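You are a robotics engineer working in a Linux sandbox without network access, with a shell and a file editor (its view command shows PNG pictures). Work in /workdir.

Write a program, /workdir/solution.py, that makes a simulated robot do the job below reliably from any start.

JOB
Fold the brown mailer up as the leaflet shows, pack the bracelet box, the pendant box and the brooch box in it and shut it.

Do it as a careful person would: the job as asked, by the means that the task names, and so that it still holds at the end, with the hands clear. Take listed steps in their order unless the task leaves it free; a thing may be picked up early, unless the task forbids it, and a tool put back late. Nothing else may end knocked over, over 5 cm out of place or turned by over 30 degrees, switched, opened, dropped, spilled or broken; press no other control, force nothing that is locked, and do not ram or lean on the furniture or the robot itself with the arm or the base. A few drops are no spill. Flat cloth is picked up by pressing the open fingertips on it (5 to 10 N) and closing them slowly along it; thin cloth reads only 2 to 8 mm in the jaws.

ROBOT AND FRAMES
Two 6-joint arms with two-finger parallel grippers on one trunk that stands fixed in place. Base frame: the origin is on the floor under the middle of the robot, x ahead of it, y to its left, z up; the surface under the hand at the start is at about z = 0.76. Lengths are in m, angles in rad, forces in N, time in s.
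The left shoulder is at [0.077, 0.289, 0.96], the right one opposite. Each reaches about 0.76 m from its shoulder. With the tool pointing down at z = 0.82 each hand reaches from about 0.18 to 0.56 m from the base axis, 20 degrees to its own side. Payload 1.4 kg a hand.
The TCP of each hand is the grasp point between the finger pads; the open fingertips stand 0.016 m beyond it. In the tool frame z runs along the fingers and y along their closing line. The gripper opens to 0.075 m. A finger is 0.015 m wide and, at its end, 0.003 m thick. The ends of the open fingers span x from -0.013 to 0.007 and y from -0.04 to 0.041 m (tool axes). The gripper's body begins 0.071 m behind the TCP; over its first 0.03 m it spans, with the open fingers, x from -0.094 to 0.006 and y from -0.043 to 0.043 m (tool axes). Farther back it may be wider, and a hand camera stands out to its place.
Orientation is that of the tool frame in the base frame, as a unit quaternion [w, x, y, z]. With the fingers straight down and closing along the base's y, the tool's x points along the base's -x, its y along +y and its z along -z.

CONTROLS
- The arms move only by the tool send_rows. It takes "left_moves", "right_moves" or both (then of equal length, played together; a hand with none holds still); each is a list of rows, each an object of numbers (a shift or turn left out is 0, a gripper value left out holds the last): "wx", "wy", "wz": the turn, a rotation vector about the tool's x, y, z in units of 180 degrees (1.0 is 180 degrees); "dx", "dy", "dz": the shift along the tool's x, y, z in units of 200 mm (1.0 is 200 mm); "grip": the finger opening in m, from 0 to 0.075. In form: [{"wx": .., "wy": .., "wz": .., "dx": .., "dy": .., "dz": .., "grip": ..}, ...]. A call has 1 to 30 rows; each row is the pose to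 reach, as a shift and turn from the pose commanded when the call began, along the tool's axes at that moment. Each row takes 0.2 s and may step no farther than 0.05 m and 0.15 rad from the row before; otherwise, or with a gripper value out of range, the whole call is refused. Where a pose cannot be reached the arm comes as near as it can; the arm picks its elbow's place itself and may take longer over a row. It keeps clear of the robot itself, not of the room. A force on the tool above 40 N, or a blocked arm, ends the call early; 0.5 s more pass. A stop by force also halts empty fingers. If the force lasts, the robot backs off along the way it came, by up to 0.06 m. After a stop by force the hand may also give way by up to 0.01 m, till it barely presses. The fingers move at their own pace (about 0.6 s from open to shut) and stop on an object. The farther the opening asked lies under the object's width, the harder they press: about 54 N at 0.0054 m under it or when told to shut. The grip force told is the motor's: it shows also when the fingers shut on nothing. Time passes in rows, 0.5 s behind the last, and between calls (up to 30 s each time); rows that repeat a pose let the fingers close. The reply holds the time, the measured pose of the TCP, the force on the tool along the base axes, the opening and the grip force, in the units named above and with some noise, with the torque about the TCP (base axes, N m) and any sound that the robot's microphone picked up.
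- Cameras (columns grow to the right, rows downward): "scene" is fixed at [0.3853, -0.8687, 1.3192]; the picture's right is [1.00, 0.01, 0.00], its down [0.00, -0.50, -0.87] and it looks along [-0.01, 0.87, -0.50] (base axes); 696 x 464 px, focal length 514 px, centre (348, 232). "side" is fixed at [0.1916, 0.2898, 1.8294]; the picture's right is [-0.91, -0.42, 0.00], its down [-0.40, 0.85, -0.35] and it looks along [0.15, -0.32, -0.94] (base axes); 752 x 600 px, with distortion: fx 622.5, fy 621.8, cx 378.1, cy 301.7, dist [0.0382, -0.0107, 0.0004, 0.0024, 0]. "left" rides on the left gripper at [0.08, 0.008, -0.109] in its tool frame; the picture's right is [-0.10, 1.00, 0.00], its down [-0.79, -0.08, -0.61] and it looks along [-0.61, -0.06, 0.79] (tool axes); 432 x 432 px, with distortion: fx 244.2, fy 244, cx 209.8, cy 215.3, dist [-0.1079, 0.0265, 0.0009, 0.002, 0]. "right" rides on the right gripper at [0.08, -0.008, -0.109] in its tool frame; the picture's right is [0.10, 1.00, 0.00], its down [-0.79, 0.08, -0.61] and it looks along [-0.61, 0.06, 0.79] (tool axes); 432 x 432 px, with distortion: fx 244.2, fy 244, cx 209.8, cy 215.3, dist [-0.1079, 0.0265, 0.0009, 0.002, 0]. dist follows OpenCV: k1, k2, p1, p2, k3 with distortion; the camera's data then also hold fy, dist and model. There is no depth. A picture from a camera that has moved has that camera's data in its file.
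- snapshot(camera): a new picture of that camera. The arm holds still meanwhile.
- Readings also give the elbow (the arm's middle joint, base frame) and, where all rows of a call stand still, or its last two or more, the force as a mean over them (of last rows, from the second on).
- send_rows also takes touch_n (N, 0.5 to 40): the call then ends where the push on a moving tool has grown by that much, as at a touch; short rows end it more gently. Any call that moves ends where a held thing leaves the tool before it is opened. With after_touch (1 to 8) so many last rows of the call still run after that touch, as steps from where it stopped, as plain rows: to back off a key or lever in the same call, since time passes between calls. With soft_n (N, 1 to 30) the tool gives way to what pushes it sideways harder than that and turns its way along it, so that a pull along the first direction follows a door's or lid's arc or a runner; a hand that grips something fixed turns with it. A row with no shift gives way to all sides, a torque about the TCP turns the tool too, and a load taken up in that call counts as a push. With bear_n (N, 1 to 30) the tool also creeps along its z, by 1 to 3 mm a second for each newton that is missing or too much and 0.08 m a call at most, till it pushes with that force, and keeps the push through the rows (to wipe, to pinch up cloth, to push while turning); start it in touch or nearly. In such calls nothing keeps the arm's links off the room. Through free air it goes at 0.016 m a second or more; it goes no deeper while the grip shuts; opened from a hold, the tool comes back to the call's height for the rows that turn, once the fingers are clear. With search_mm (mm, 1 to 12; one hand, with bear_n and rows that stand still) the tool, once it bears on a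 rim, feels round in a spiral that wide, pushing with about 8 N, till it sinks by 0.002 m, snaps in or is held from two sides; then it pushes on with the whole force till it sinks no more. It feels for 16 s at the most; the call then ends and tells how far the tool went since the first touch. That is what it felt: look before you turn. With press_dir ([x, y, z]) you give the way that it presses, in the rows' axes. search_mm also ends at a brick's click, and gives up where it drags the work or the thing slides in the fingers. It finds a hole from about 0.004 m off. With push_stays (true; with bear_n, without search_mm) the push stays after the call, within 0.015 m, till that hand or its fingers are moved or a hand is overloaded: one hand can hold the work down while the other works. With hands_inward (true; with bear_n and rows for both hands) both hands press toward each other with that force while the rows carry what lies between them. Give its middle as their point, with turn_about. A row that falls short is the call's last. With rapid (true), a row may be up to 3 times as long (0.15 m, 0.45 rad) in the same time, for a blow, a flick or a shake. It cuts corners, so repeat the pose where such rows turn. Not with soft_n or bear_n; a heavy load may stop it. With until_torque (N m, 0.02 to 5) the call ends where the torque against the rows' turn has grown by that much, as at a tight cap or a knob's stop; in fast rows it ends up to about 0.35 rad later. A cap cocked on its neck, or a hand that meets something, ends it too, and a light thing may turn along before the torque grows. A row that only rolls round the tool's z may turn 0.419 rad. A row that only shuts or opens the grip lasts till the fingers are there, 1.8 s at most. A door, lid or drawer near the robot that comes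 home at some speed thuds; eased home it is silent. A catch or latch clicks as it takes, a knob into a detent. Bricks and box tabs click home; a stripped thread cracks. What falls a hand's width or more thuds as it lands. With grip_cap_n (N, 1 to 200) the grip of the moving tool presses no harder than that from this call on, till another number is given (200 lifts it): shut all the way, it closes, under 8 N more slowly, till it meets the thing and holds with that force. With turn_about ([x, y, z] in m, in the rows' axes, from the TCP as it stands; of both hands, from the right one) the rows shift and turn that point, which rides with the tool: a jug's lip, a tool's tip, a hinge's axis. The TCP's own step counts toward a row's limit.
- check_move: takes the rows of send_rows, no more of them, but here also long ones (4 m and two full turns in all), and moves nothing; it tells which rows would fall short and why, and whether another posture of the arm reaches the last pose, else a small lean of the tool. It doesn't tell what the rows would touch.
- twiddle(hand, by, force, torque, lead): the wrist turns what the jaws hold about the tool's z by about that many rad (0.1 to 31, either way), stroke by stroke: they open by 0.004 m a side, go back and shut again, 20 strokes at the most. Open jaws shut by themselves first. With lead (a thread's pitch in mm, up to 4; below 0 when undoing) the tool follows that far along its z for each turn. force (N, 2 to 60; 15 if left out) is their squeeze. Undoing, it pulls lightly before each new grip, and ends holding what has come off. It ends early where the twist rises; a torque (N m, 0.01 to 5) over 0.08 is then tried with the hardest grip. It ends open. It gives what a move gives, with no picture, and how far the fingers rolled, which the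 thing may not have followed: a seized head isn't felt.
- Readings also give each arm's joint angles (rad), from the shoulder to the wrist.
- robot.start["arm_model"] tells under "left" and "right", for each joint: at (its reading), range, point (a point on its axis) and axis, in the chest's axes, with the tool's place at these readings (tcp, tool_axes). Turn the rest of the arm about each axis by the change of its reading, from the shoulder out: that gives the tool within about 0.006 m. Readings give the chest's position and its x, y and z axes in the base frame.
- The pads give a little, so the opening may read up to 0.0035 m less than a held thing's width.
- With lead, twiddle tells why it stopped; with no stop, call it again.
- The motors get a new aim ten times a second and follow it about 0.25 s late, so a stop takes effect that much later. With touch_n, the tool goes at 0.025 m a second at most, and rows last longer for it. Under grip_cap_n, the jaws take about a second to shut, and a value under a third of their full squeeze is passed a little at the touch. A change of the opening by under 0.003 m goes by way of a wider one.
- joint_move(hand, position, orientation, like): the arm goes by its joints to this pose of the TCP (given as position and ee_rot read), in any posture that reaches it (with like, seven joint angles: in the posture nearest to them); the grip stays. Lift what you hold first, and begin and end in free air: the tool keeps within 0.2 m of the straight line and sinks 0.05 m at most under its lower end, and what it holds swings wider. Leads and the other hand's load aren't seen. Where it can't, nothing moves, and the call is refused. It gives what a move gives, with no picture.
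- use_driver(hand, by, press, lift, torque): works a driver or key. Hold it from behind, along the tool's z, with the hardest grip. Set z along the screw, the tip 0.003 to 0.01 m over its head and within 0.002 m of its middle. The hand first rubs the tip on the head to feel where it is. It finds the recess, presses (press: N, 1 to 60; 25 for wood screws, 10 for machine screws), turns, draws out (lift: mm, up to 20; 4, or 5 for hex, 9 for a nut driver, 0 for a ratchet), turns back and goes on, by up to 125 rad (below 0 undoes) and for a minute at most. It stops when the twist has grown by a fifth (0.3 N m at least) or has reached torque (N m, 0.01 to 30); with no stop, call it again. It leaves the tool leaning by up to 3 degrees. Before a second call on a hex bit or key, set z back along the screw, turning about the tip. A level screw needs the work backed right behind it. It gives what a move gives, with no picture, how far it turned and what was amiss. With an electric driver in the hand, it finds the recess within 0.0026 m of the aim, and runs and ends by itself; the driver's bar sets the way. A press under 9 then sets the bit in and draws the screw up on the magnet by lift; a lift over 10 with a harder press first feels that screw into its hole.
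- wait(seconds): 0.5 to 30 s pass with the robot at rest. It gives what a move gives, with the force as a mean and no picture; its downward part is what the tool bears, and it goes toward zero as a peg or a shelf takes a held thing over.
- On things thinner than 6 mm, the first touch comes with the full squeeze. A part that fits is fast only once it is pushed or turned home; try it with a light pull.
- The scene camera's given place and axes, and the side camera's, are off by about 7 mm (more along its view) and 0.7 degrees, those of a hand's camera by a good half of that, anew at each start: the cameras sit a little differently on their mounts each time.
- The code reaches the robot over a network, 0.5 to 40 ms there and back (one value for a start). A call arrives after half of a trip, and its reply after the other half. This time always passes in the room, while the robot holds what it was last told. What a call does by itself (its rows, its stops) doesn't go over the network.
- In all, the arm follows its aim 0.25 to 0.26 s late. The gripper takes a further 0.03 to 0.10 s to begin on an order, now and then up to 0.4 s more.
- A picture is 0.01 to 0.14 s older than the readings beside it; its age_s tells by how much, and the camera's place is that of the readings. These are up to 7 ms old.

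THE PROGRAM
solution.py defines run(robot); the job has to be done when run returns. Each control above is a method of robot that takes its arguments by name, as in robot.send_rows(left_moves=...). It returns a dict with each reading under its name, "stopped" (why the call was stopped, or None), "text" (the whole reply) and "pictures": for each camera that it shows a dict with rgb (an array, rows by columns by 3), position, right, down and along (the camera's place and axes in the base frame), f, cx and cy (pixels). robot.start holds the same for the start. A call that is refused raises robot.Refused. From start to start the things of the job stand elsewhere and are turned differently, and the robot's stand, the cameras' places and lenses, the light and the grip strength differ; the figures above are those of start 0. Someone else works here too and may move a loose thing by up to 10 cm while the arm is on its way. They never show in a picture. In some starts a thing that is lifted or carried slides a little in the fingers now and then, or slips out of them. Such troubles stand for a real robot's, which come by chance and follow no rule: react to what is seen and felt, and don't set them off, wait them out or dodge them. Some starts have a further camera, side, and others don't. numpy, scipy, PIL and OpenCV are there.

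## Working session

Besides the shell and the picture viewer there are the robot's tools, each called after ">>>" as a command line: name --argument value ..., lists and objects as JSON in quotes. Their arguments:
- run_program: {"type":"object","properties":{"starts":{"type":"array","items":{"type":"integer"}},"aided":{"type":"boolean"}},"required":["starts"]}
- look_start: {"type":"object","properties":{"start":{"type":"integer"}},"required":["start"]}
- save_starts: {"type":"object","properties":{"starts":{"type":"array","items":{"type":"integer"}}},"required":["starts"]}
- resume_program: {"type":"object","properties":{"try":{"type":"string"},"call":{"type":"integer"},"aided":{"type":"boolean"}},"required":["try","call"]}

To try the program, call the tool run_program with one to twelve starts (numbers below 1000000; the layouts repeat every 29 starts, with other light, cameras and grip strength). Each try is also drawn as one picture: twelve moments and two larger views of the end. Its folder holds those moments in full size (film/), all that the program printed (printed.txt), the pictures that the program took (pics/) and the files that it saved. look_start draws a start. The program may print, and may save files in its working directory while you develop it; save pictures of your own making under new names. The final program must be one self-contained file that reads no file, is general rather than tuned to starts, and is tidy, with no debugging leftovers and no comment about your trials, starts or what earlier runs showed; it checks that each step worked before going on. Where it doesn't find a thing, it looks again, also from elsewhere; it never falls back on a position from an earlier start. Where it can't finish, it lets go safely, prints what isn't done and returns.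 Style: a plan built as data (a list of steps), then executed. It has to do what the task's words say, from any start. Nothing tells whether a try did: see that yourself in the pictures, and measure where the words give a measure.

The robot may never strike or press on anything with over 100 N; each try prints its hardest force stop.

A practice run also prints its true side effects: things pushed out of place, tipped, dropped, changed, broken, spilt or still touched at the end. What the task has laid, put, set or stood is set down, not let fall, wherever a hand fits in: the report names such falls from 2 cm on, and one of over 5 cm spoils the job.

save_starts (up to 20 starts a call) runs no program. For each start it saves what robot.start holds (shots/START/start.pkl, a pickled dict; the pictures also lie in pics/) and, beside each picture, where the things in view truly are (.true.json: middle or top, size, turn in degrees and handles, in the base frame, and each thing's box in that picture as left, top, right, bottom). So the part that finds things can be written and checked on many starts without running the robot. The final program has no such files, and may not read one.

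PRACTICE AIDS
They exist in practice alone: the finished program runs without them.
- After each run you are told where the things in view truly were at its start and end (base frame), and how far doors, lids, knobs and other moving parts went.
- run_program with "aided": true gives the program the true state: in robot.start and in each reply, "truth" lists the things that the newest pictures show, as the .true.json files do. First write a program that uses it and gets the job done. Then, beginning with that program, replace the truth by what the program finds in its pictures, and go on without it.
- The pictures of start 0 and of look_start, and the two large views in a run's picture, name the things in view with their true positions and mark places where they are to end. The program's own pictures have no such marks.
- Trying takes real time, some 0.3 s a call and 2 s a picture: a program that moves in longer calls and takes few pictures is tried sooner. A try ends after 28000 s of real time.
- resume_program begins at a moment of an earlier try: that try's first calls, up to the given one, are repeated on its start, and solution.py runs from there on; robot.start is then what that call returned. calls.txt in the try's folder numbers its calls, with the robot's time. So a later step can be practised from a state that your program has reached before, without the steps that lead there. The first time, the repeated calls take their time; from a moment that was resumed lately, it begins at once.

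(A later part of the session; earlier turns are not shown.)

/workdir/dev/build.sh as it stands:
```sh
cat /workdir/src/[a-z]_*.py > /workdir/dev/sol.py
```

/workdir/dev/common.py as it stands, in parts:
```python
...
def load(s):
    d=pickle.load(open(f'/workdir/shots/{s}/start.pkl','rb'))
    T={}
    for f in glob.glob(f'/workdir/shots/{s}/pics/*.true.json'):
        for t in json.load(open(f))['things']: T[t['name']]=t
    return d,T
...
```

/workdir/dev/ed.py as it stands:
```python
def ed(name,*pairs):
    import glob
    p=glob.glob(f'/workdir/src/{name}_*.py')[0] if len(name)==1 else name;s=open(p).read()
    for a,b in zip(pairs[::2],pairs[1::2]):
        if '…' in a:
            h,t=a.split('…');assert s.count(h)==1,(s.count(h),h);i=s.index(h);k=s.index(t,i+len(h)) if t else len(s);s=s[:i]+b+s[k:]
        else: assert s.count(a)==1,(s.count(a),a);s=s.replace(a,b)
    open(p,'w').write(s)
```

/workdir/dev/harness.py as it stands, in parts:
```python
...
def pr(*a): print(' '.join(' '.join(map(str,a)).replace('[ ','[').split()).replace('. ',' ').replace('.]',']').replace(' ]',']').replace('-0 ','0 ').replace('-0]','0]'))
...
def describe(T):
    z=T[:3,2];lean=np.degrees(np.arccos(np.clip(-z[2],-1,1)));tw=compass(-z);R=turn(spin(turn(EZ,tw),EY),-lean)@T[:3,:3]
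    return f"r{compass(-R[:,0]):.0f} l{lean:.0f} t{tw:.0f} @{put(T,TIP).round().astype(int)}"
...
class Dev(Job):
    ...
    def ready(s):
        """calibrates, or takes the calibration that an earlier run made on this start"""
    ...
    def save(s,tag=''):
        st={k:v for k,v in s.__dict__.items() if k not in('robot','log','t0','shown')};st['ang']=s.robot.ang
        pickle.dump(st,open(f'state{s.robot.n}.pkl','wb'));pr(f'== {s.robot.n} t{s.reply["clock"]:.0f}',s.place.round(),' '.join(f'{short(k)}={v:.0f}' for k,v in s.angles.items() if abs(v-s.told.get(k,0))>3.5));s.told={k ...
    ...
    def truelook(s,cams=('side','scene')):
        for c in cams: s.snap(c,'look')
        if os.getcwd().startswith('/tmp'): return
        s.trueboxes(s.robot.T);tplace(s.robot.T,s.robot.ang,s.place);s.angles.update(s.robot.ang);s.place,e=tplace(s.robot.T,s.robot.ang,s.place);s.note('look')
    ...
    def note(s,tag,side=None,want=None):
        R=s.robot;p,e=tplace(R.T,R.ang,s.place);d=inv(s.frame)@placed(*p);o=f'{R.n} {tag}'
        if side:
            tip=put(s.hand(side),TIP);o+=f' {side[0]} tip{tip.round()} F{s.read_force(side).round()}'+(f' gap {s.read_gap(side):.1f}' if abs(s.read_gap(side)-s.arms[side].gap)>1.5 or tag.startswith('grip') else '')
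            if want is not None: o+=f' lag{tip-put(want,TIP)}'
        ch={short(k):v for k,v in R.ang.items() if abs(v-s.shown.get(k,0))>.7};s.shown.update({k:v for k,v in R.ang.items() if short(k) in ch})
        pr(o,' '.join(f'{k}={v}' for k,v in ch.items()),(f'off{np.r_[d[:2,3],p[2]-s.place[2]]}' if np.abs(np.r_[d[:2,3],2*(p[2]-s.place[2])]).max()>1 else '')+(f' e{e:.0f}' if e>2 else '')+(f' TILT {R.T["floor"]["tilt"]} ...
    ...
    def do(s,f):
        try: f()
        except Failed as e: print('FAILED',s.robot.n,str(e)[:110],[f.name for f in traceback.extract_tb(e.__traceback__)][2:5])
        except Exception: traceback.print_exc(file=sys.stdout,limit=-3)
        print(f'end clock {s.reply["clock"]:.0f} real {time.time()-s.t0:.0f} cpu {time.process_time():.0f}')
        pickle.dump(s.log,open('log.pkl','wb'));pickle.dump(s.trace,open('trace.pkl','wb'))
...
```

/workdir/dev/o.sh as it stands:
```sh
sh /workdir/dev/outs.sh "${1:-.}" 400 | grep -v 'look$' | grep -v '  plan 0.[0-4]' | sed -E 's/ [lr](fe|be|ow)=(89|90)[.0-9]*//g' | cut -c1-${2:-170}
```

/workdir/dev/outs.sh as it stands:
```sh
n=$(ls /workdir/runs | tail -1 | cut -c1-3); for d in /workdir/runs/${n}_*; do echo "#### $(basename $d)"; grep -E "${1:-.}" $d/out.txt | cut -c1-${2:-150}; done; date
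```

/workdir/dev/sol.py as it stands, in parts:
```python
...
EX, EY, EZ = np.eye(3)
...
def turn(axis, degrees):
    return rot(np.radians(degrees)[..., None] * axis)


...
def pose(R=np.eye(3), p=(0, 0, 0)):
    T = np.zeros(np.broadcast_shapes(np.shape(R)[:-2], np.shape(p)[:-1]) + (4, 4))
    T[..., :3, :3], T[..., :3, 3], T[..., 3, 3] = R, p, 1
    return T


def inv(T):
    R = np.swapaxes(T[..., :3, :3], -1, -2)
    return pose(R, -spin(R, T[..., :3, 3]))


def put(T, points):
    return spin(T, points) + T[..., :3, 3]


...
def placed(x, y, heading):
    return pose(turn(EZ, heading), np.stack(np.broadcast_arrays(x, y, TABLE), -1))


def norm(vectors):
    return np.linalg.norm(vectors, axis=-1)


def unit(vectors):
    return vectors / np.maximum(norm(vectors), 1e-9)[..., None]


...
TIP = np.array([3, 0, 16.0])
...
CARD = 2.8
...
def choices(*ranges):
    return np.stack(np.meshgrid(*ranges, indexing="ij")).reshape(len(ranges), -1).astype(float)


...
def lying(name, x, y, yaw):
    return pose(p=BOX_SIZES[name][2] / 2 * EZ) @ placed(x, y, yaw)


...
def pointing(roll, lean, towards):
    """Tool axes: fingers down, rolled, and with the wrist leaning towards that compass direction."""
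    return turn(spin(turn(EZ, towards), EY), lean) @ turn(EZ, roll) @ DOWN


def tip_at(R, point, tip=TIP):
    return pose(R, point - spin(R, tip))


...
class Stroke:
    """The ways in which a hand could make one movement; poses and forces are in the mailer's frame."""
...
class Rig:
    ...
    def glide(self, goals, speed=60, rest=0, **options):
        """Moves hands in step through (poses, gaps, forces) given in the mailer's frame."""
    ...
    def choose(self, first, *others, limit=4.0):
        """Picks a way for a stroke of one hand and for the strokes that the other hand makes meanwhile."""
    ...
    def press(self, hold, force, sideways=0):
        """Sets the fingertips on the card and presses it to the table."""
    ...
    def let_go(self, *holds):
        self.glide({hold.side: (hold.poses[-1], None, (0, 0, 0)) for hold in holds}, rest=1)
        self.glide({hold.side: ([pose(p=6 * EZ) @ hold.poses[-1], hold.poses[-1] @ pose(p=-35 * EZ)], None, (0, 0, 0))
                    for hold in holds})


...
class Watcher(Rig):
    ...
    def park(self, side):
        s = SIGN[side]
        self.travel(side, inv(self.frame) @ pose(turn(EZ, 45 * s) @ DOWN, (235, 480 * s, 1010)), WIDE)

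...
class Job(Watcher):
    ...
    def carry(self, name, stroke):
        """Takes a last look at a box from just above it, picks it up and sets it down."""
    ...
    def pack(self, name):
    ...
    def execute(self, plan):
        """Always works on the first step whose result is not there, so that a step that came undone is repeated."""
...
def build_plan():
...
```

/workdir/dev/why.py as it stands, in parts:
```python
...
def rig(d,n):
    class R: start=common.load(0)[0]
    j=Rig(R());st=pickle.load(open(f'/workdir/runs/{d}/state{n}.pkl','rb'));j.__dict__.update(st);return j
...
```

```bash
cd /workdir; sh dev/o.sh
```

```text
#### 088_start333
spot brac True [0 2] -1
spot pend True [0 3] 1
spot broo True [0 -1] -2
11 on r tip[260 -189 11] F[0 -2 -10] lag[-4 -2.7 -5.1]
12 end r tip[241 -200 7] F[-2 -1 -3] lag[-5.7 -4.9 -9.1]
pendant box 55 22 32 5 moved [1 0.3 0]
19 on r tip[261 -188 10] F[1 0 -6] lag[-4.4 -2.9 -5.2]
20 end r tip[244 -198 7] F[-2 -1 -3] lag[-3.7 -3.9 -7.8]
pendant box 55 28 28 5 moved [0.3 -1 0]
27 on r tip[263 -188 11] F[-1 0 -5] lag[-2.2 -2.4 -4.6]
28 end r tip[245 -198 11] F[-2 -2 -4] lag[-2.3 -2.8 -4.8]
pendant box 55 35 22 5 moved [-6.4 -3 0]
35 on r tip[256 -190 11] F[1 0 -6] lag[-3.2 -1.7 -4.7]
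36 end r tip[239 -198 11] F[-2 -2 -4] lag[-2.3 -0.6 -4.5]
pendant box 55 45 17 5 moved [-16.6 -7.1 0]
43 on r tip[238 -199 10] F[2 0 -6] lag[-4.2 -2.7 -5.2]
44 end r tip[219 -207 8] F[-2 -5 -7] lag[-5.4 -2 -7.6]
pendant box 62 35 22 5 moved [-1 -0.3 0]
51 on r tip[238 -199 11] F[1 0 -6] lag[-4.2 -2.6 -4.2]
52 end r tip[219 -210 7] F[-1 0 -3] lag[-5 -4.5 -7.5]
pendant box 46 28 28 5 moved [0 0 0]
58 STOP stopped in row 6 (right hand): the force on the tool passed its limit [0.1, 0.3, -0.4] [-1.8, -1.4, 1.6]
an arm was stopped: stopped in row 6 (right hand): the force on the tool passed its limit at 40 N (the readings are from after the stop); the commanded pose is now the me
brooch box 55 35 22 4 moved [0 0 0]
64 on r tip[383 -127 19] F[-4 3 -17] lag[-5.7 2.8 3.2]
65 end r tip[372 -132 25] F[-8 0 -18] lag[1.1 6.3 9.6]
brooch box 55 -35 22 4 moved [0 0 0]
end clock 68 real 128 cpu 4
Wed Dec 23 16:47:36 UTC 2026
```

```bash
cd /workdir/dev; cat > e_tmp.py <<'E'
from ed import ed
ed('e',"def carrying(side, name, origin, targets, costs, lift):…    length, width",
'''def carrying(side, name, origin, targets, costs, lift, askew):
    """Grips a box across its width, and sets it down at one of the targets; one gripped askew turns square in the fingers."""
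''',
"    held = tip_at(pointing(0, slant, 180)…    poses = pose(",
"""    met, held = (tip_at(turn(EZ, yaw) @ pointing(0, slant, 180), np.c_[-along, 0 * up, up - height / 2]) for yaw in (askew, 0))
    pick, drop = origin @ alike[first] @ met, targets[target] @ pose(turn(EZ, flip)) @ held
""",
"choices(range(10, 56, 9), range(140, 241, 10), (0, 10))","choices(range(10, 38, 9), range(140, 241, 10), (0, 10, 15))",
"Shut fingertips bear on a box's top and draw its middle from the first point to the last.","The pads' ends bear on a box's top and draw its middle from the first point to the last.")
ed('g',"def plan_carry(self, name, targets, costs, lift, limit):…    def carry(",
"""def plan_carry(self, name, targets, costs, lift, limit, skews=(0,)):
        origin = inv(self.frame) @ self.boxes[name]
        for askew, side in product(skews, ("right", "left")):
            with suppress(Failed):
                return self.choose(carrying(side, name, origin, targets, costs, lift, askew), limit=limit)[0]
        return None

""",
"        stroke = len(best) and self.plan_carry(name, inv(self.frame) @ lying(name, *places[best].T), 2 * costs[best], 55, 2.5)\n",
"""        targets = inv(self.frame) @ lying(name, *places.T)[best]
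        skews = (0, 15, -15) if norm(self.boxes[name][:2, 3] - self.arms["right"].base[:2]) > PULL_REACH else (0,)
        stroke = len(best) and self.plan_carry(name, targets, 2 * costs[best], 55, 2.5, skews)
""","EAR_LEAST = 74","PULL_REACH = 635\nEAR_LEAST = 74")
ed('a',"import chain, compress, islice","import chain, compress, islice, product")
E
python3 e_tmp.py; sh build.sh; cat > q.py <<'E'
from why import *
j=rig('086_start325',479);j.__class__=Job;j.whim=0
j.carry=lambda n,s: pr('carry',j.cramp,describe(s.poses[1]),describe(s.poses[-1]))
j.pack('brooch box')
E
python3 q.py; ls ../shots/15/pics ../shots/44/pics; python3 - <<'E'
import cv2,glob,numpy as np,common
a=[cv2.imread(f) for f in sorted(glob.glob('/workdir/shots/15/pics/*.png')+glob.glob('/workdir/shots/44/pics/*side.png')) if 'scene' in f or 'side' in f][:2]
cv2.imwrite('/workdir/tmp/a.png',np.hstack([cv2.resize(x,None,fx=700/len(x),fy=700/len(x)) for x in a]))
for t in common.load(15)[1].values():
    if 'mailer ' not in t['name']: print(t['name'],t.get('centre'),t.get('size'),t.get('yaw'))
E
```

```text
carry (np.float64(0.0901649138198319), np.float64(1.3690649138198319)) r30 l52 t-150 @[304 -244 8] r50 l52 t-130 @[ 11 -375 8]
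../shots/15/pics:
000_left.json
000_left.png
000_left.true.json
000_right.json
000_right.png
000_right.true.json
000_scene.json
000_scene.png
000_scene.true.json
000_side.json
000_side.png
000_side.true.json

../shots/44/pics:
000_left.json
000_left.png
000_left.true.json
000_right.json
000_right.png
000_right.true.json
000_scene.json
000_scene.png
000_scene.true.json
000_side.json
000_side.png
000_side.true.json
brown mailer [0.347, 0.391, 0.761] [0.216, 0.133, 0.003] -16.0
bracelet box [0.42, 0.087, 0.769] [0.15, 0.042, 0.019] -58.0
pendant box [0.633, 0.147, 0.769] [0.08, 0.054, 0.019] -82.0
brooch box [0.61, 0.493, 0.769] [0.054, 0.054, 0.019] -153.0
```

View /workdir/tmp/a.png

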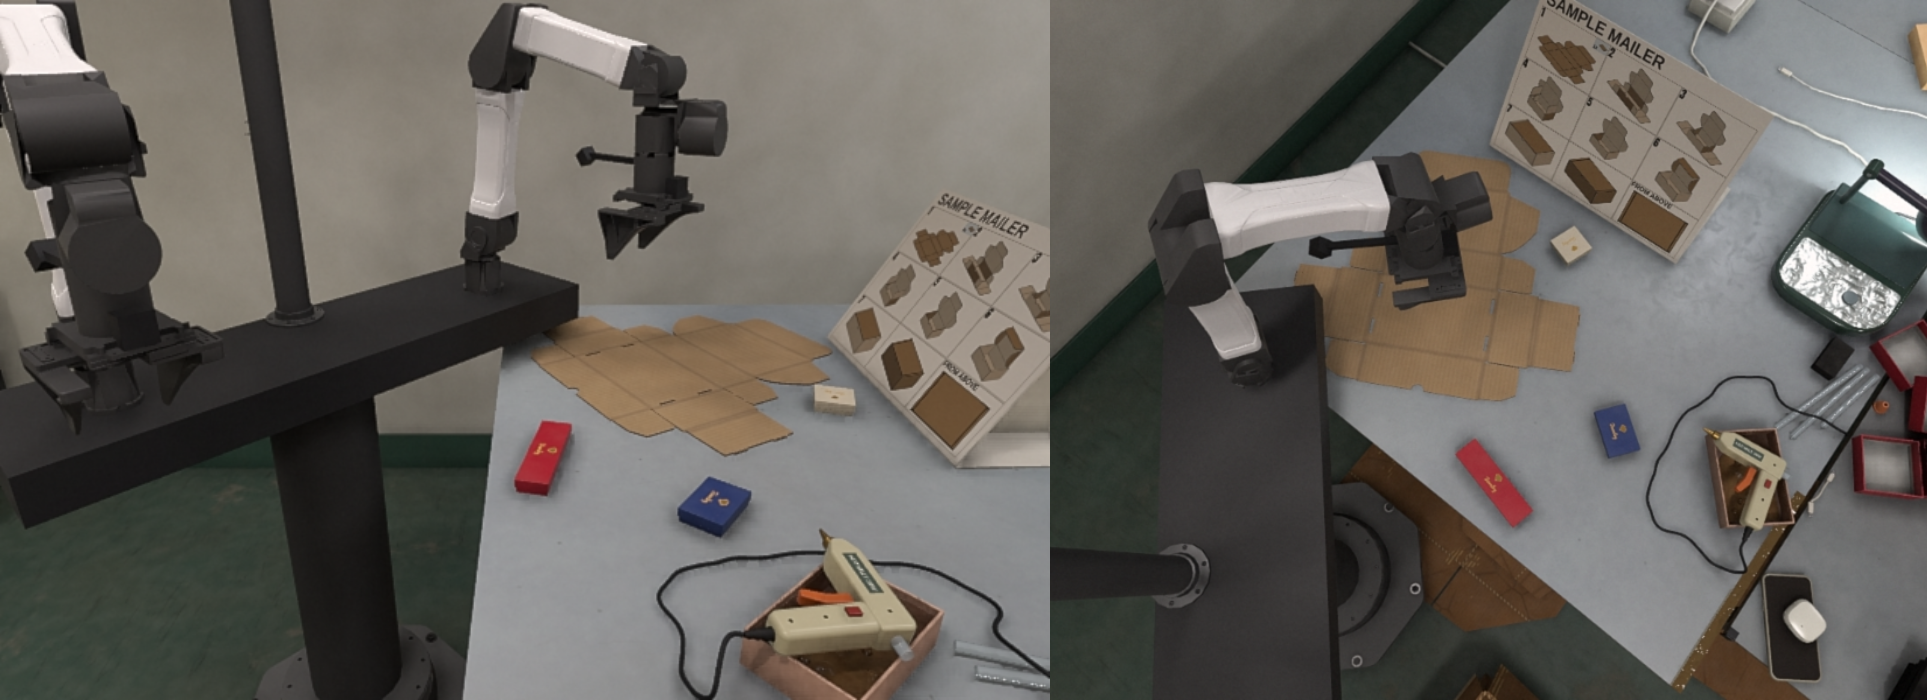

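```bash
cd /workdir/dev; cat try.py dry.py; ls -d ../runs/*start15 ../runs/*start44 2>/dev/null; sed -n '/^def find_table_edges/,/^def /p;/^def calibrate/,/^def /p' ../src/c_vision.py
```

```text
import sys,os,runpy;sys.path.insert(0,'/workdir/dev')
from harness import *
import harness
N=int(sys.argv[1]);os.makedirs(f'/tmp/fake_start{N}',exist_ok=True);os.chdir(f'/tmp/fake_start{N}')
import common;D,TT=common.load(N);PP=np.load('/workdir/dev/poses.npy')[N%29]*[1000,1000,57.296]
class Refused(Exception): pass
class Fake:
    Refused=Refused
    def __init__(s): s.T={h:pose(DOWN,(300,150*SIGN[h],980)) for h in SIGN};s.g={h:.075 for h in SIGN};s.t=0;s.start=D
    def rep(s):
        r={'stopped':None,'clock':s.t,'text':''}
        for h,T in s.T.items():
            x,y,z,w=Rotation.from_matrix(T[:3,:3]).as_quat();r.update({h+'_position':T[:3,3]/1000,h+'_ee_rot':[w,x,y,z],h+'_force':[0,0,0],h+'_opening':max(s.g[h],.002)})
        return r
    def send_rows(s,**k):
        for h in SIGN:
            if h+'_moves' in k:
                m=k[h+'_moves'][-1];n=len(k[h+'_moves']);s.T[h]=s.T[h]@pose(rot(np.pi*np.array([m['wx'],m['wy'],m['wz']])),200*np.array([m['dx'],m['dy'],m['dz']]));s.g[h]=m['grip']
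        s.t+=.5+.2*n;return s.rep()
    def wait(s,seconds): s.t+=seconds;return s.rep()
    def snapshot(s,camera): s.t+=1;return {'pictures':D['pictures']}
def fd(s,side,target,*a): s.move(side,target);return 0
Dev.feel_down=fd;Dev.hand=lambda s,side:inv(s.frame)@s.arms[side].pose;Dev.read_force=lambda s,side:spin(inv(s.frame),s.arms[side].force)
def ready(s):
    s.number=N;s.table_edges=np.array({15:[[.756,.655,324],[.655,-.756,-400]],7:[[1,0,243],[0,-1,-355]],23:[[1,0,243],[0,-1,-350]],14:[[1,0,283],[0,-1,-398]],16:[[1,0,280],[0,-1,-500]]}.get(N,[[1,0,min(PP[0]-125,283)],[0,-1,-PP[1]-295]]),float);s.place=PP;s.gauge=np.eye(4);s.trueboxes(TT);s.bare=(TABLE_GRID[:,0]>260)&(TABLE_GRID[:,1]>-340)&(TABLE_GRID[:,0]<690)
    if len(sys.argv)>2:
        for h in SIGN: s.park(h)
        for h in SIGN:
            for g in s.survey_poses(h,15): s.travel(h,g,WIDE)
            s.park(h)
Dev.ready=ready;Dev.spot=lambda *a:True;Dev.holds_box=lambda *a:True;Dev.hear=lambda s,r:s.__dict__.update(reply=r,clicks=Counter(left=2,right=2))
Dev.note=lambda s,t,*a,**k:t[:2]=='##' and print(t)
i0=Dev.__init__
def init(s,robot,*a,**k):
    i0(s,robot,*a,**k)
    for h in SIGN: robot.T[h]=s.arms[h].aim
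Dev.__init__=init
out=sys.stdout;f=Fake();runpy.run_path('/workdir/solution.py')['run'](f);sys.stdout=out;print(open('out.txt').read(),'robot time %.0f'%f.t)
import sys,time,pickle
from sol import *
np.set_printoptions(precision=2,suppress=True,linewidth=170)
P=np.load('/workdir/dev/poses.npy')
class Stop(Exception): pass
class Fake:
    Refused=Stop
    def __init__(s): s.start={'left_position':[.3,.3,.98],'right_position':[.3,-.3,.98],'left_ee_rot':[0,0,1,0],'right_ee_rot':[0,0,1,0]}
def describe(T):
    z=T[:3,2];lean=np.degrees(np.arccos(-z[2]));tw=compass(-z);R=turn(spin(turn(EZ,tw),EY),-lean)@T[:3,:3]
    return f"r{compass(-R[:,0]):.0f} l{lean:.0f} t{tw:.0f} @{put(T,TIP).round().astype(int)}"
class Dry(Job):
    def __init__(s,r): Rig.__init__(s,r)
    moving=False
    def choose(s,*a,**k):
        k['limit']=1e9;t=time.time();s.out=Job.choose(s,*a,**k);s.worst=max(getattr(s,'worst',0),s.cramp[0])
        if not s.quiet:
            print('  ',np.array(s.cramp),' | '.join(x.side[0]+' '+describe(x.poses[min(1,len(x.poses)-1)]) for x in s.out),'%.1fs'%(time.time()-t))
            if s.cramp[0]>.6: why(s)
        return s.out
    quiet=False
    def play(s,tracks,*a,**k):
        for h,(q,g) in tracks.items(): s.arms[h].aim=s.arms[h].fk(q[-1]);s.arms[h].gap=g[-1]
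    def travel(s,side,goal,gap):
        if s.moving: return Job.travel(s,side,goal,gap)
        a=s.arms[side];a.pose=s.frame@goal;a.gap=gap
    def wait(s,t): pass
    def feel_down(s,side,target,*a): s.move(side,target);return 0
    def hand(s,side): return inv(s.frame)@s.arms[side].pose
    def read_force(s,side): return spin(inv(s.frame),s.arms[side].force)
    def read_gap(s,side): return s.arms[side].gap
    def truelook(s,*a): pass
    def look(s,*a,**k): pass
def show(place,fn,*a,angles={},moving=False,quiet=False,**k):
    j=Dry(Fake());j.place=np.array(place,float);j.angles.update(angles);j.moving=moving;j.quiet=quiet
    if not quiet: print(np.round(place),fn,a)
    try: getattr(j,fn)(*a,**k)
    except Failed as e: print('FAILED',e)
    return j
def why(j):
    B=[]
    for s in j.out:
        T=j.frame@s.poses;a=j.arms[s.side];q=a.motor(T,spin(j.frame,s.forces));b=a.balls(T,s.gaps);B.append(b);l=put(inv(j.frame),b);an={**j.angles,**s.angles}
        m=np.minimum(q-JOINT_LOW,JOINT_HIGH-q);f=lambda d:(round(float(d.min()),2),*map(int,np.unravel_index(d.argmin(),d.shape)))
        o=[]
        for n in PANELS:
            d=card_distance(l,an,[k for k in PANELS if k!=n])-BALL_RADII
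            if n in s.touches: d[:,:FINGERS]=99
            if d.min()<7: o.append((n,f(d)))
        print('   ',s.side,'joint',f(m),m.min(1).round(1) if m.min()<0 else '','plate',f(box_distance(b,*ROBOT_BODY[0])-BALL_RADII),'table',f((l[...,2]-BALL_RADII)[:,FINGER_ENDS:]),o,'arm',f(norm(b[:,:,None]-B[0][-1:,None])-BALL_RADII-BALL_RADII[:,None]) if len(B)>1 else '')
def find_table_edges(views, place):
    """The table's edges in front of and to the left of the flat blank: rows (a, b, c) with ax + by > c on the table."""
    grid = choices(range(80, 760, 4), range(-400, 760, 4), [TABLE]).T
    total, count = 0, 2
    for view in views:
        pixels, inside = view.project(grid)
        light = np.log(sample(view.colours(1).min(2), pixels) + 30)
        light = np.where(inside & (sample(view.open, pixels) > 0), light, np.nan).reshape(170, -1)
        slopes = np.clip(np.stack(np.gradient(light), -1).reshape(-1, 2), -.2, .2)
        total, count = total + np.nan_to_num(slopes), count + np.isfinite(slopes)
    slopes, blank = total / count, put(placed(*place), MARK_POINT)[:, :2]

    def best_line(bearing):
        normal = spin(turn(EZ, bearing), EX)[:2]
        offsets = (blank @ normal).min() + np.arange(-260, 70, 2)
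        rise = np.convolve(np.histogram(grid[:, :2] @ normal, offsets, weights=slopes @ normal)[0], np.hanning(9), "same")
        return rise.max(), bearing, (*normal, offsets[rise.argmax()] + 1)

    front = max(best_line(bearing) for bearing in range(-60, 61))
    left = max(best_line(front[1] - 90 + skew) for skew in range(-4, 5))
    return np.array([line if rise > 3 else (1, 0, 0) for rise, _, line in (front, left)])


def find_fingertip(view, pixel):
def calibrate(arms, views, place, reaches):
    """Fits the arms' trims to hand pictures of the flat blank; gives the blank's place and each picture's miss."""
    flat, sets = dict.fromkeys(PANELS, 0.0), []
    for arm in arms:
        own = [view for view in views if view.camera == arm.side]
        for view in own:
            view.pose = arm.eye(view.joints)
        fits = [fit_card([view], place, flat, {}, [1e-3] * 3, (.05, 12), reaches) for view in own]
        good = [(view, fit) for view, fit in zip(own, fits) if fit.agreement > .55 and fit.support > 50]
        if len(good) < 7:
            raise Failed(f"the {arm.side} camera does not see the blank well")
        expected = own[0].project(APEXES, arm.camera)[0]
        sets.append((arm, own[0], np.array([view.joints for view, _ in good]),
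                     inv(np.array([view.pose for view, _ in good])) @ placed(*place),
                     np.array([np.linalg.cholesky(fit.sharpness * 6 / fit.support + 1e-9 * np.eye(6)) for _, fit in good]),
                     np.median([[find_fingertip(view, pixel) for pixel in expected] for view in own], 0)))

    def misses(x):
        for (arm, view, joints, seen_from, weights, tips), trim in zip(sets, x[3:].reshape(len(sets), -1)):
            trim = TRIM_MEAN + TRIM_SPREAD * trim
            off = seen_from @ inv(placed(*place + x[:3])) @ arm.eye(joints, trim)
            yield (np.einsum("na,nab->nb", np.c_[rotvec(off[:, :3, :3]), off[:, :3, 3]], weights),
                   view.project(APEXES, arm.camera @ nudge(trim[6:12]))[0] - tips)

    x = least_squares(lambda x: np.concatenate([part.ravel() for pair in misses(x) for part in pair] + [.3 * x[3:]]),
                      np.zeros(3 + len(sets) * len(TRIM_MEAN)), loss="soft_l1", max_nfev=25, x_scale="jac").x
    for (arm, *_), trim in zip(sets, x[3:].reshape(len(sets), -1)):
        arm.trim = TRIM_MEAN + TRIM_SPREAD * trim
    return place + x[:3], np.concatenate([norm(poses) for poses, _ in misses(x)])
```

```bash
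cd /workdir; cat > solution.py <<'E'
import sys; sys.path.insert(0,'/workdir/dev')
from harness import *
def run(robot):
    j=Dev(robot)
    def f():
        j.ready();j.place=np.array([400,170,74.]);j.boxes.update({'bracelet box':lying('bracelet box',665,-135,15),'pendant box':lying('pendant box',640,-50,25)});j.save();j.execute(build_plan()[1:])
    j.do(f)
E
python3 dev/try.py 15 | cut -c1-170 | sed -E 's/ [a-z]{1,3}=-?[0-9]+//g'
```

```text
== 0 t0 [400 170 74]
  plan 0.00 0.81 l r-8 l0 t-180 @[ 71 161   3] | r r37 l50 t132 @[ -38 -238    5]
  plan 0.00 0.00 l r0 l38 t105 @[-42 163 239]
  plan 0.00 0.39 r r0 l48 t-120 @[ -91 -171  205]
== 13 t28 [395 151 39]
  plan 0.00 0.36 l r41 l0 t-180 @[-42 172   3] | r r-94 l28 t156 @[  38 -174    4]
  plan 0.00 0.00 l r0 l38 t105 @[-42 163 239]
  plan 0.00 0.00 r r-0 l38 t-105 @[ -43 -162  240]
== 26 t53 [392 142 22]
## lift a lid wing
  plan 0.07 0.55 r r-90 l40 t-160 @[170   0   4] | l r1 l12 t149 @[216 140   3]
  plan 0.00 0.00 l r0 l38 t105 @[-42 163 239]
  plan 0.00 0.00 r r-0 l38 t-105 @[ -43 -162  240]
== 43 t91 [392 142 22]
## raise the back wall
  plan 0.00 1.16 r r90 l28 t-160 @[-28   0   4] | l r6 l62 t101 @[214 146  28]
  plan 0.00 0.00 l r0 l38 t105 @[-42 163 239]
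  plan 0.00 0.00 r r-0 l38 t-105 @[ -43 -162  240]
== 62 t138 [392 142 22]
  plan 0.00 0.36 l r39 l0 t-180 @[-21 174   3] | r r84 l28 t174 @[  48 -175    4]
  plan 0.00 0.14 l r-0 l38 t120 @[-76 147 235]
  plan 0.00 0.00 r r-0 l38 t-105 @[ -43 -162  240]
== 75 t164 [447 160 -3]
## raise the front wall
  plan 0.04 0.76 r r90 l28 t-100 @[ 30 -50   4] | l r90 l6 t-180 @[-118   35    3]
  plan 0.00 0.14 l r-0 l38 t120 @[-76 147 235]
  plan 0.00 0.00 r r-0 l38 t-105 @[ -43 -162  240]
== 95 t214 [447 160 -3]
## fold the left ears in
  plan 0.64 1.27 r r90 l15 t-140 @[   0 -145    3] | l r60 l36 t120 @[125 127  19] | l r40 l36 t120 @[-119  137   24]
  plan 0.00 0.14 l r-0 l38 t120 @[-76 147 235]
  plan 0.00 0.00 r r-0 l38 t-105 @[ -43 -162  240]
== 113 t258 [447 160 -3]
## fold the right ears in
  plan 0.02 0.28 l r90 l0 t-180 @[  0 145   3] | r r-60 l40 t-100 @[ 125 -127   19] | r r-40 l36 t-120 @[-119 -137   24]
  plan 0.00 0.14 l r-0 l38 t120 @[-76 147 235]
  plan 0.00 0.00 r r-0 l38 t-105 @[ -43 -162  240]
== 131 t303 [447 160 -3]
## raise the left side
  plan 0.00 0.32 r r0 l28 t-140 @[  0 -30   4] | l r1 l12 t149 @[ -6 236   3]
  plan 0.00 0.14 l r-0 l38 t120 @[-76 147 235]
  plan 0.00 0.00 r r-0 l38 t-105 @[ -43 -162  240]
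== 149 t343 [447 160 -3]
## roll the left side in
  plan 1.38 1.79 r r45 l28 t-120 @[  0 -30   4] | l r3 l25 t128 @[ -3 188  58]
  plan 0.00 0.14 l r-0 l38 t120 @[-76 147 235]
  plan 0.00 0.00 r r-0 l38 t-105 @[ -43 -162  240]
== 173 t385 [447 160 -3]
  plan 0.00 0.04 l r0 l10 t-180 @[-23 105  42]
  plan 0.04 0.43 l r-0 l48 t120 @[-90 172 205]
  plan 0.00 0.00 r r-0 l38 t-105 @[ -43 -162  240]
== 181 t400 [511 215 -3]
## raise the right side
  plan 0.01 1.50 l r45 l15 t180 @[ 0 30  3] | r r-2 l31 t-170 @[  -6 -236    3]
  plan 0.04 0.43 l r-0 l48 t120 @[-90 172 205]
  plan 0.00 0.00 r r-0 l38 t-105 @[ -43 -162  240]
== 199 t443 [511 215 -3]
  plan 0.00 0.04 l r0 l10 t-180 @[-23 105  42]
  plan 0.00 0.14 l r-0 l38 t120 @[-76 147 235]
  plan 0.00 0.00 r r-0 l38 t-105 @[ -43 -162  240]
== 207 t459 [435 149 -3]
## roll the right side in
  plan 1.38 1.79 l r-90 l28 t100 @[ 0 30  4] | r r-3 l25 t-128 @[  -3 -188   58]
  plan 0.00 0.14 l r-0 l38 t120 @[-76 147 235]
  plan 0.00 0.00 r r-0 l38 t-105 @[ -43 -162  240]
== 231 t504 [435 149 -3]
  plan 0.00 0.04 l r0 l10 t-180 @[-23 105  42]
  plan 0.00 0.14 l r-0 l38 t120 @[-76 147 235]
  plan 0.00 0.00 r r-0 l38 t-105 @[ -43 -162  240]
== 239 t516 [439 142 0]
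## pack the bracelet box
  plan 0.75 2.08 r r15 l45 t-165 @[ 226 -277    4]
  plan 0.00 0.14 l r-0 l38 t120 @[-76 147 235]
  plan 0.00 0.00 r r-0 l38 t-105 @[ -43 -162  240]
== 252 t543 [439 142 0]
## pack the pendant box
  plan 1.60 3.37 r r25 l52 t-155 @[ 173 -205    8]
  plan 0.00 0.14 l r-0 l38 t120 @[-76 147 235]
  plan 0.00 0.00 r r-0 l38 t-105 @[ -43 -162  240]
== 265 t568 [439 142 0]
## pack the brooch box
  plan 0.00 1.42 l r27 l45 t-153 @[166 349   4]
  plan 0.00 0.14 l r-0 l38 t120 @[-76 147 235]
  plan 0.00 0.00 r r-0 l38 t-105 @[ -43 -162  240]
== 279 t600 [439 142 0]
## pack the brooch box
  plan 1.45 2.01 r r95 l32 t-85 @[   1 -367    4]
  plan 0.00 0.14 l r-0 l38 t120 @[-76 147 235]
  plan 0.00 0.00 r r-0 l38 t-105 @[ -43 -162  240]
== 292 t625 [439 142 0]
## fold the tuck flap
  plan 0.60 1.10 l r0 l30 t-180 @[-16 105  44] | r r72 l90 t-90 @[123 -62 234]
  plan 0.00 0.14 l r-0 l38 t120 @[-76 147 235]
  plan 0.00 0.14 l r-0 l38 t120 @[-76 147 235]
  plan 0.00 0.00 r r-0 l38 t-105 @[ -43 -162  240]
== 310 t668 [439 142 0]
## fold the right lid wing
  plan 0.00 0.00 l r-130 l79 t123 @[ 42  55 212] | r r90 l90 t-90 @[  90 -137  134]
  plan 0.00 0.14 l r-0 l38 t120 @[-76 147 235]
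  plan 0.00 0.00 r r-0 l38 t-105 @[ -43 -162  240]
== 325 t705 [439 142 0]
## fold the left lid wing
Trouble while trying to fold the left lid wing: there is no room for the hands.
  plan 0.00 0.17 l r15 l38 t120 @[-77 141 239]
  plan 0.00 0.09 r r15 l38 t-105 @[ -41 -169  236]
== 327 t708 [439 142 0]
## fold the left lid wing
Trouble while trying to fold the left lid wing: there is no room for the hands.
  plan 0.00 0.31 l r-30 l38 t120 @[-69 160 229]
  plan 0.00 0.13 r r15 l38 t-105 @[ -41 -169  236]
== 329 t712 [439 142 0]
## fold the left lid wing
Trouble while trying to fold the left lid wing: there is no room for the hands.
  plan 0.00 0.35 l r-30 l38 t120 @[-69 160 229]
  plan 0.00 0.20 r r-15 l38 t-120 @[ -78 -140  240]
== 331 t715 [439 142 0]
## fold the left lid wing
Trouble while trying to fold the left lid wing: there is no room for the hands.
  plan 0.35 0.47 l r0 l38 t105 @[-42 163 239]
  plan 0.00 0.13 r r15 l38 t-105 @[ -41 -169  236]
== 333 t719 [439 142 0]
FAILED 333 could not fold the left lid wing ['execute']
end clock 719 real 59 cpu 59
 robot time 719
```

```bash
cd /workdir; grep -h -B1 ' dragged' runs/086*/out.txt | grep -v '^--' | paste - - | sed -E 's/  plan [0-9.]+ [0-9.]+ //; s/ [a-z]{1,3}=-?[0-9.]+//g; s/ @\[[^]]*\]//g; s/[0-9]+ dragged//' | cut -c1-110
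```

```text
l r46 l15 t21 | r r-44 l0 t-180	 off[1.5 -2.2 0]
l r-51 l0 t-180 | r r84 l0 t-180	 off[0.8 2.3 0.3]
l r-137 l15 t178 | r r-47 l15 t138	 off[-0.1 3.9 0.6]
l r39 l15 t94 | r r84 l0 t-180	 off[6.4 3 -1.9]
l r91 l15 t161 | r r-44 l0 t-180	 off[-0.1 -1 -0.4]
l r-85 l0 t-180 | r r50 l0 t-180	 off[2 -5.1 -0.4]
l r39 l0 t-180 | r r84 l0 t-180	 off[8.8 -0.7 -2.5]
l r91 l15 t141 | r r-44 l0 t-180	 off[-2.6 -0.1 0.3]
l r-0 l0 t-180 | r r-45 l0 t-180	 off[0.4 -1.4 0.3]
l r-85 l15 t-35 | r r95 l15 t-35	 off[1.7 -2.9 -0.2]
l r39 l0 t-180 | r r84 l0 t-180	 off[7.1 6.1 -1.8]
l r-44 l15 t161 | r r-44 l0 t-180	 off[-0.7 4.2 0.2]
l r-83 l0 t-180 | r r52 l0 t-180	 off[3.8 -0.6 0.8]
l r39 l0 t-180 | r r84 l0 t-180	 off[5.8 2.3 -1.9]
l r91 l15 t141 | r r-44 l0 t-180	
l r46 l0 t-180 | r r91 l0 t-180	 off[2.9 2.9 1]
l r39 l0 t-180 | r r84 l0 t-180	 off[4.8 0.2 -2.1]
l r91 l15 t161 | r r-44 l0 t-180	 off[-3.3 0.1 0.5]
l r-0 l0 t-180 | r r-45 l0 t-180	 off[2 0.2 -0.2]
l r-86 l0 t-180 | r r4 l0 t-180	 off[2.3 6.6 -0.5]
l r-6 l0 t-180 | r r84 l0 t-180	 off[-11.5 7.8 4.3]
l r-46 l0 t-180 | r r-46 l0 t-180	 off[5.1 -0.6 -1.6]
l r46 l15 t-179 | r r-44 l0 t-180	 off[-2.3 -1.5 0.5]
l r-84 l0 t-180 | r r51 l0 t-180	 off[4.5 3 0.7]
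l r39 l0 t-180 | r r84 l0 t-180	 off[2.6 1.8 -0.9]
l r-87 l0 t-180 | r r-42 l0 t-180	 off[3.4 -1.4 0]
l r39 l0 t-180 | r r84 l0 t-180	 off[4.4 0.9 -1.2]
l r91 l15 t141 | r r-44 l0 t-180	 off[0.1 0 -0.6]
l r98 l0 t-180 | r r-37 l0 t-180	 off[9.8 -4.3 -5.2]
l r92 l0 t-180 | r r-43 l0 t-180	 off[0.6 -0.4 0.6]
l r39 l15 t94 | r r84 l0 t-180	 off[1.4 2.6 0.3]
l r-45 l15 t160 | r r-45 l0 t-180	 off[-1.3 1.4 -0.2]
l r-82 l0 t-180 | r r-37 l0 t-180	 off[-3.7 8.2 -1.5]
l r40 l0 t-180 | r r85 l0 t-180	 off[-13 6 4.9]
l r-46 l0 t-180 | r r-46 l0 t-180	 off[3.3 -0.3 -1.1]
l r53 l15 t-152 | r r-37 l0 t-180	 off[16.2 -1.7 -3.2]
l r92 l0 t-180 | r r2 l0 t-180	 off[6.2 -2.7 -1.8]
l r40 l0 t-180 | r r40 l0 t-180	 off[2.8 2.3 -0.9]
l r91 l15 t-99 | r r-44 l0 t-180	 off[1.4 0.6 -0.7]
```

```bash
cd /workdir; cat > solution.py <<'E'
import sys; sys.path.insert(0,'/workdir/dev')
from harness import *
def run(robot):
    j=Dev(robot)
    def f():
        j.scan_table=lambda:0;j.ready();j.truelook(('scene',));j.park('right')
        for spot,way,F in [((0,50),(0,80,25),10),((0,140),(0,0,20),10),((0,140),(0,-70,-25),10),((0,50),(0,60,25),5),((0,50),(0,-60,-25),16)]:
            shifts=inv(j.frame)@placed(*(j.place+np.outer(np.linspace(0,1,6),way)).T);p0=j.place.copy()
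            T=shifts@tip_at(pointing(-j.place[2],0,0),np.r_[spot,CARD]);hold=Stroke('left',T,0,70)
            try:
                j.press(hold,F);hold.forces=hold.forces[0]+.42*F*unit(np.gradient(put(hold.poses,TIP),axis=0))
                j.glide({'left':(hold.poses,None,hold.forces)},rest=2);j.note('end','left',hold.poses[-1]);j.let_go(hold)
            except Failed as e: print(e)
            j.truelook(('scene','left'));pr(spot,way,F,'moved',j.place-p0)
    j.do(f)
E
```

```text
(no output)
```

>>> run_program --starts '[320]' --aided true

```text
start 320: the program ran to its end; ended at 68 s after 59 calls; force stops 0; side effects: none; picture: runs/089_start320/film.png
truly, at the start (base frame, m): brown mailer middle [0.326, 0.099, 0.761], turned -75.0 degrees; bracelet box middle [0.277, -0.234, 0.769], turned -69.0 degrees; brown mailer inside top [0.329, 0.1, 0.763], turned -75.0 degrees; pendant box middle [0.542, -0.219, 0.769], turned 166.0 degrees; brooch box middle [0.622, -0.07, 0.769], turned -65.0 degrees; brown mailer right inner wall middle [0.384, -0.114, 0.761], turned to 0.0 degrees (shut 90.0, open 0.0); brown mailer front wall middle [0.227, 0.072, 0.761], turned to 0.0 degrees (shut 90.0, open 0.0); brown mailer right front ear middle [0.264, -0.058, 0.761], turned to -0.0 degrees (shut 90.0, open 0.0); brown mailer right wall top middle [0.374, -0.077, 0.761], turned to 0.0 degrees (shut 90.0, open 0.0); brown mailer back wall middle [0.424, 0.126, 0.761], turned to -0.0 degrees (shut 90.0, open 0.0); brown mailer right outer wall middle [0.364, -0.04, 0.761], turned to 0.0 degrees (shut 90.0, open 0.0); brown mailer left outer wall middle [0.287, 0.238, 0.761], turned to 0.0 degrees (shut 90.0, open 0.0); brown mailer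 left front ear middle [0.192, 0.202, 0.761], turned to -0.0 degrees (shut 90.0, open 0.0); brown mailer left back ear middle [0.387, 0.256, 0.761], turned to 0.0 degrees (shut 90.0, open 0.0); brown mailer left wall top middle [0.277, 0.275, 0.761], turned to 0.0 degrees (shut 90.0, open 0.0); brown mailer right back ear middle [0.459, -0.004, 0.761], turned to 0.0 degrees (shut 90.0, open 0.0)
truly, at the end (base frame, m): brown mailer middle [0.31, 0.083, 0.761], turned -76.0 degrees; bracelet box middle [0.277, -0.234, 0.769], turned -69.0 degrees; brown mailer inside top [0.314, 0.084, 0.763], turned -76.0 degrees; pendant box middle [0.542, -0.219, 0.769], turned 166.0 degrees; brooch box middle [0.622, -0.07, 0.769], turned -65.0 degrees; brown mailer front wall middle [0.212, 0.058, 0.762], turned to 0.2 degrees (shut 90.0, open 0.0); brown mailer back wall middle [0.409, 0.107, 0.761], turned to 0.0 degrees (shut 90.0, open 0.0); brown mailer left outer wall middle [0.275, 0.222, 0.762], turned to 0.0 degrees (shut 90.0, open 0.0); brown mailer left front ear middle [0.18, 0.189, 0.762], turned to 0.0 degrees (shut 90.0, open 0.0); brown mailer left back ear middle [0.375, 0.238, 0.762], turned to 0.0 degrees (shut 90.0, open 0.0); brown mailer left wall top middle [0.266, 0.26, 0.762], turned to 0.2 degrees (shut 90.0, open 0.0); brown mailer right outer wall middle [0.345, -0.057, 0.762], turned to 0.1 degrees (shut 90.0, open 0.0); brown mailer right front ear middle [0.245, -0.073, 0.762], turned to 0.0 degrees (shut 90.0, open 0.0); brown mailer right back ear middle [0.441, -0.024, 0.762], turned to 0.3 degrees (shut 90.0, open 0.0); brown mailer left inner wall middle [0.257, 0.297, 0.762], turned to -0.0 degrees (shut 90.0, open 0.0); brown mailer lid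 middle [0.507, 0.132, 0.761], turned to -0.0 degrees (shut 90.0, open 0.0)
truly, parts that move: brown mailer right inner wall turns from 90 (shut) to 0 (open) degrees: 0 at the start, 0 to 0 on the way, 0 at the end; brown mailer front wall turns from 90 (shut) to 0 (open) degrees: 0 at the start, 0 to 0.2 on the way, 0.2 at the end; brown mailer right front ear turns from 90 (shut) to 0 (open) degrees: -0 at the start, -0 to -0 on the way, 0 at the end; brown mailer right wall top turns from 90 (shut) to 0 (open) degrees: 0 at the start, 0 to 0 on the way, 0 at the end; brown mailer back wall turns from 90 (shut) to 0 (open) degrees: -0 at the start, -0 to -0 on the way, 0 at the end; brown mailer right outer wall turns from 90 (shut) to 0 (open) degrees: 0 at the start, 0 to 0.1 on the way, 0.1 at the end; brown mailer left outer wall turns from 90 (shut) to 0 (open) degrees: 0 at the start, 0 to 0 on the way, 0 at the end; brown mailer left front ear turns from 90 (shut) to 0 (open) degrees: -0 at the start, -0 to -0 on the way, 0 at the end
```

```bash
cd /workdir; sh dev/o.sh
```

```text
#### 089_start320
9 end l tip[ 4 124 1] F[-2 4 -12] lag[3.6 1.3 0.1] off[-2.6 54.2 4.5]
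(0, 50) (0, 80, 25) 10 moved [-17.6 51.5 4.5]
20 end l tip[-48 132 2] F[-5 -2 -15] lag[-0.4 0.5 -0.2] off[-17.2 -0.8 9.7]
(0, 140) (0, 0, 20) 10 moved [-15.8 -6.7 9.7]
32 end l tip[24 66 1] F[1 -5 -9] lag[-0.1 -0.1 -0.2] off[-9.1 -51.8 -12.3]
(0, 140) (0, -70, -25) 10 moved [18.4 -49.5 -12.4]
43 end l tip[5 88 3] F[-2 6 -14] lag[ 7.6 -14 1.6] off[-6.2 25.6 0.6]
(0, 50) (0, 60, 25) 5 moved [-14.6 23.4 0.6]
55 end l tip[ 4 -17 1] F[ 0 -5 -15] lag[1.6 -4.9 -1.1] off[ 2.8 -38 -3.8]
(0, 50) (0, -60, -25) 16 moved [14.7 -35.2 -3.8]
end clock 68 real 147 cpu 2
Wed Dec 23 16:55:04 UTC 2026
```

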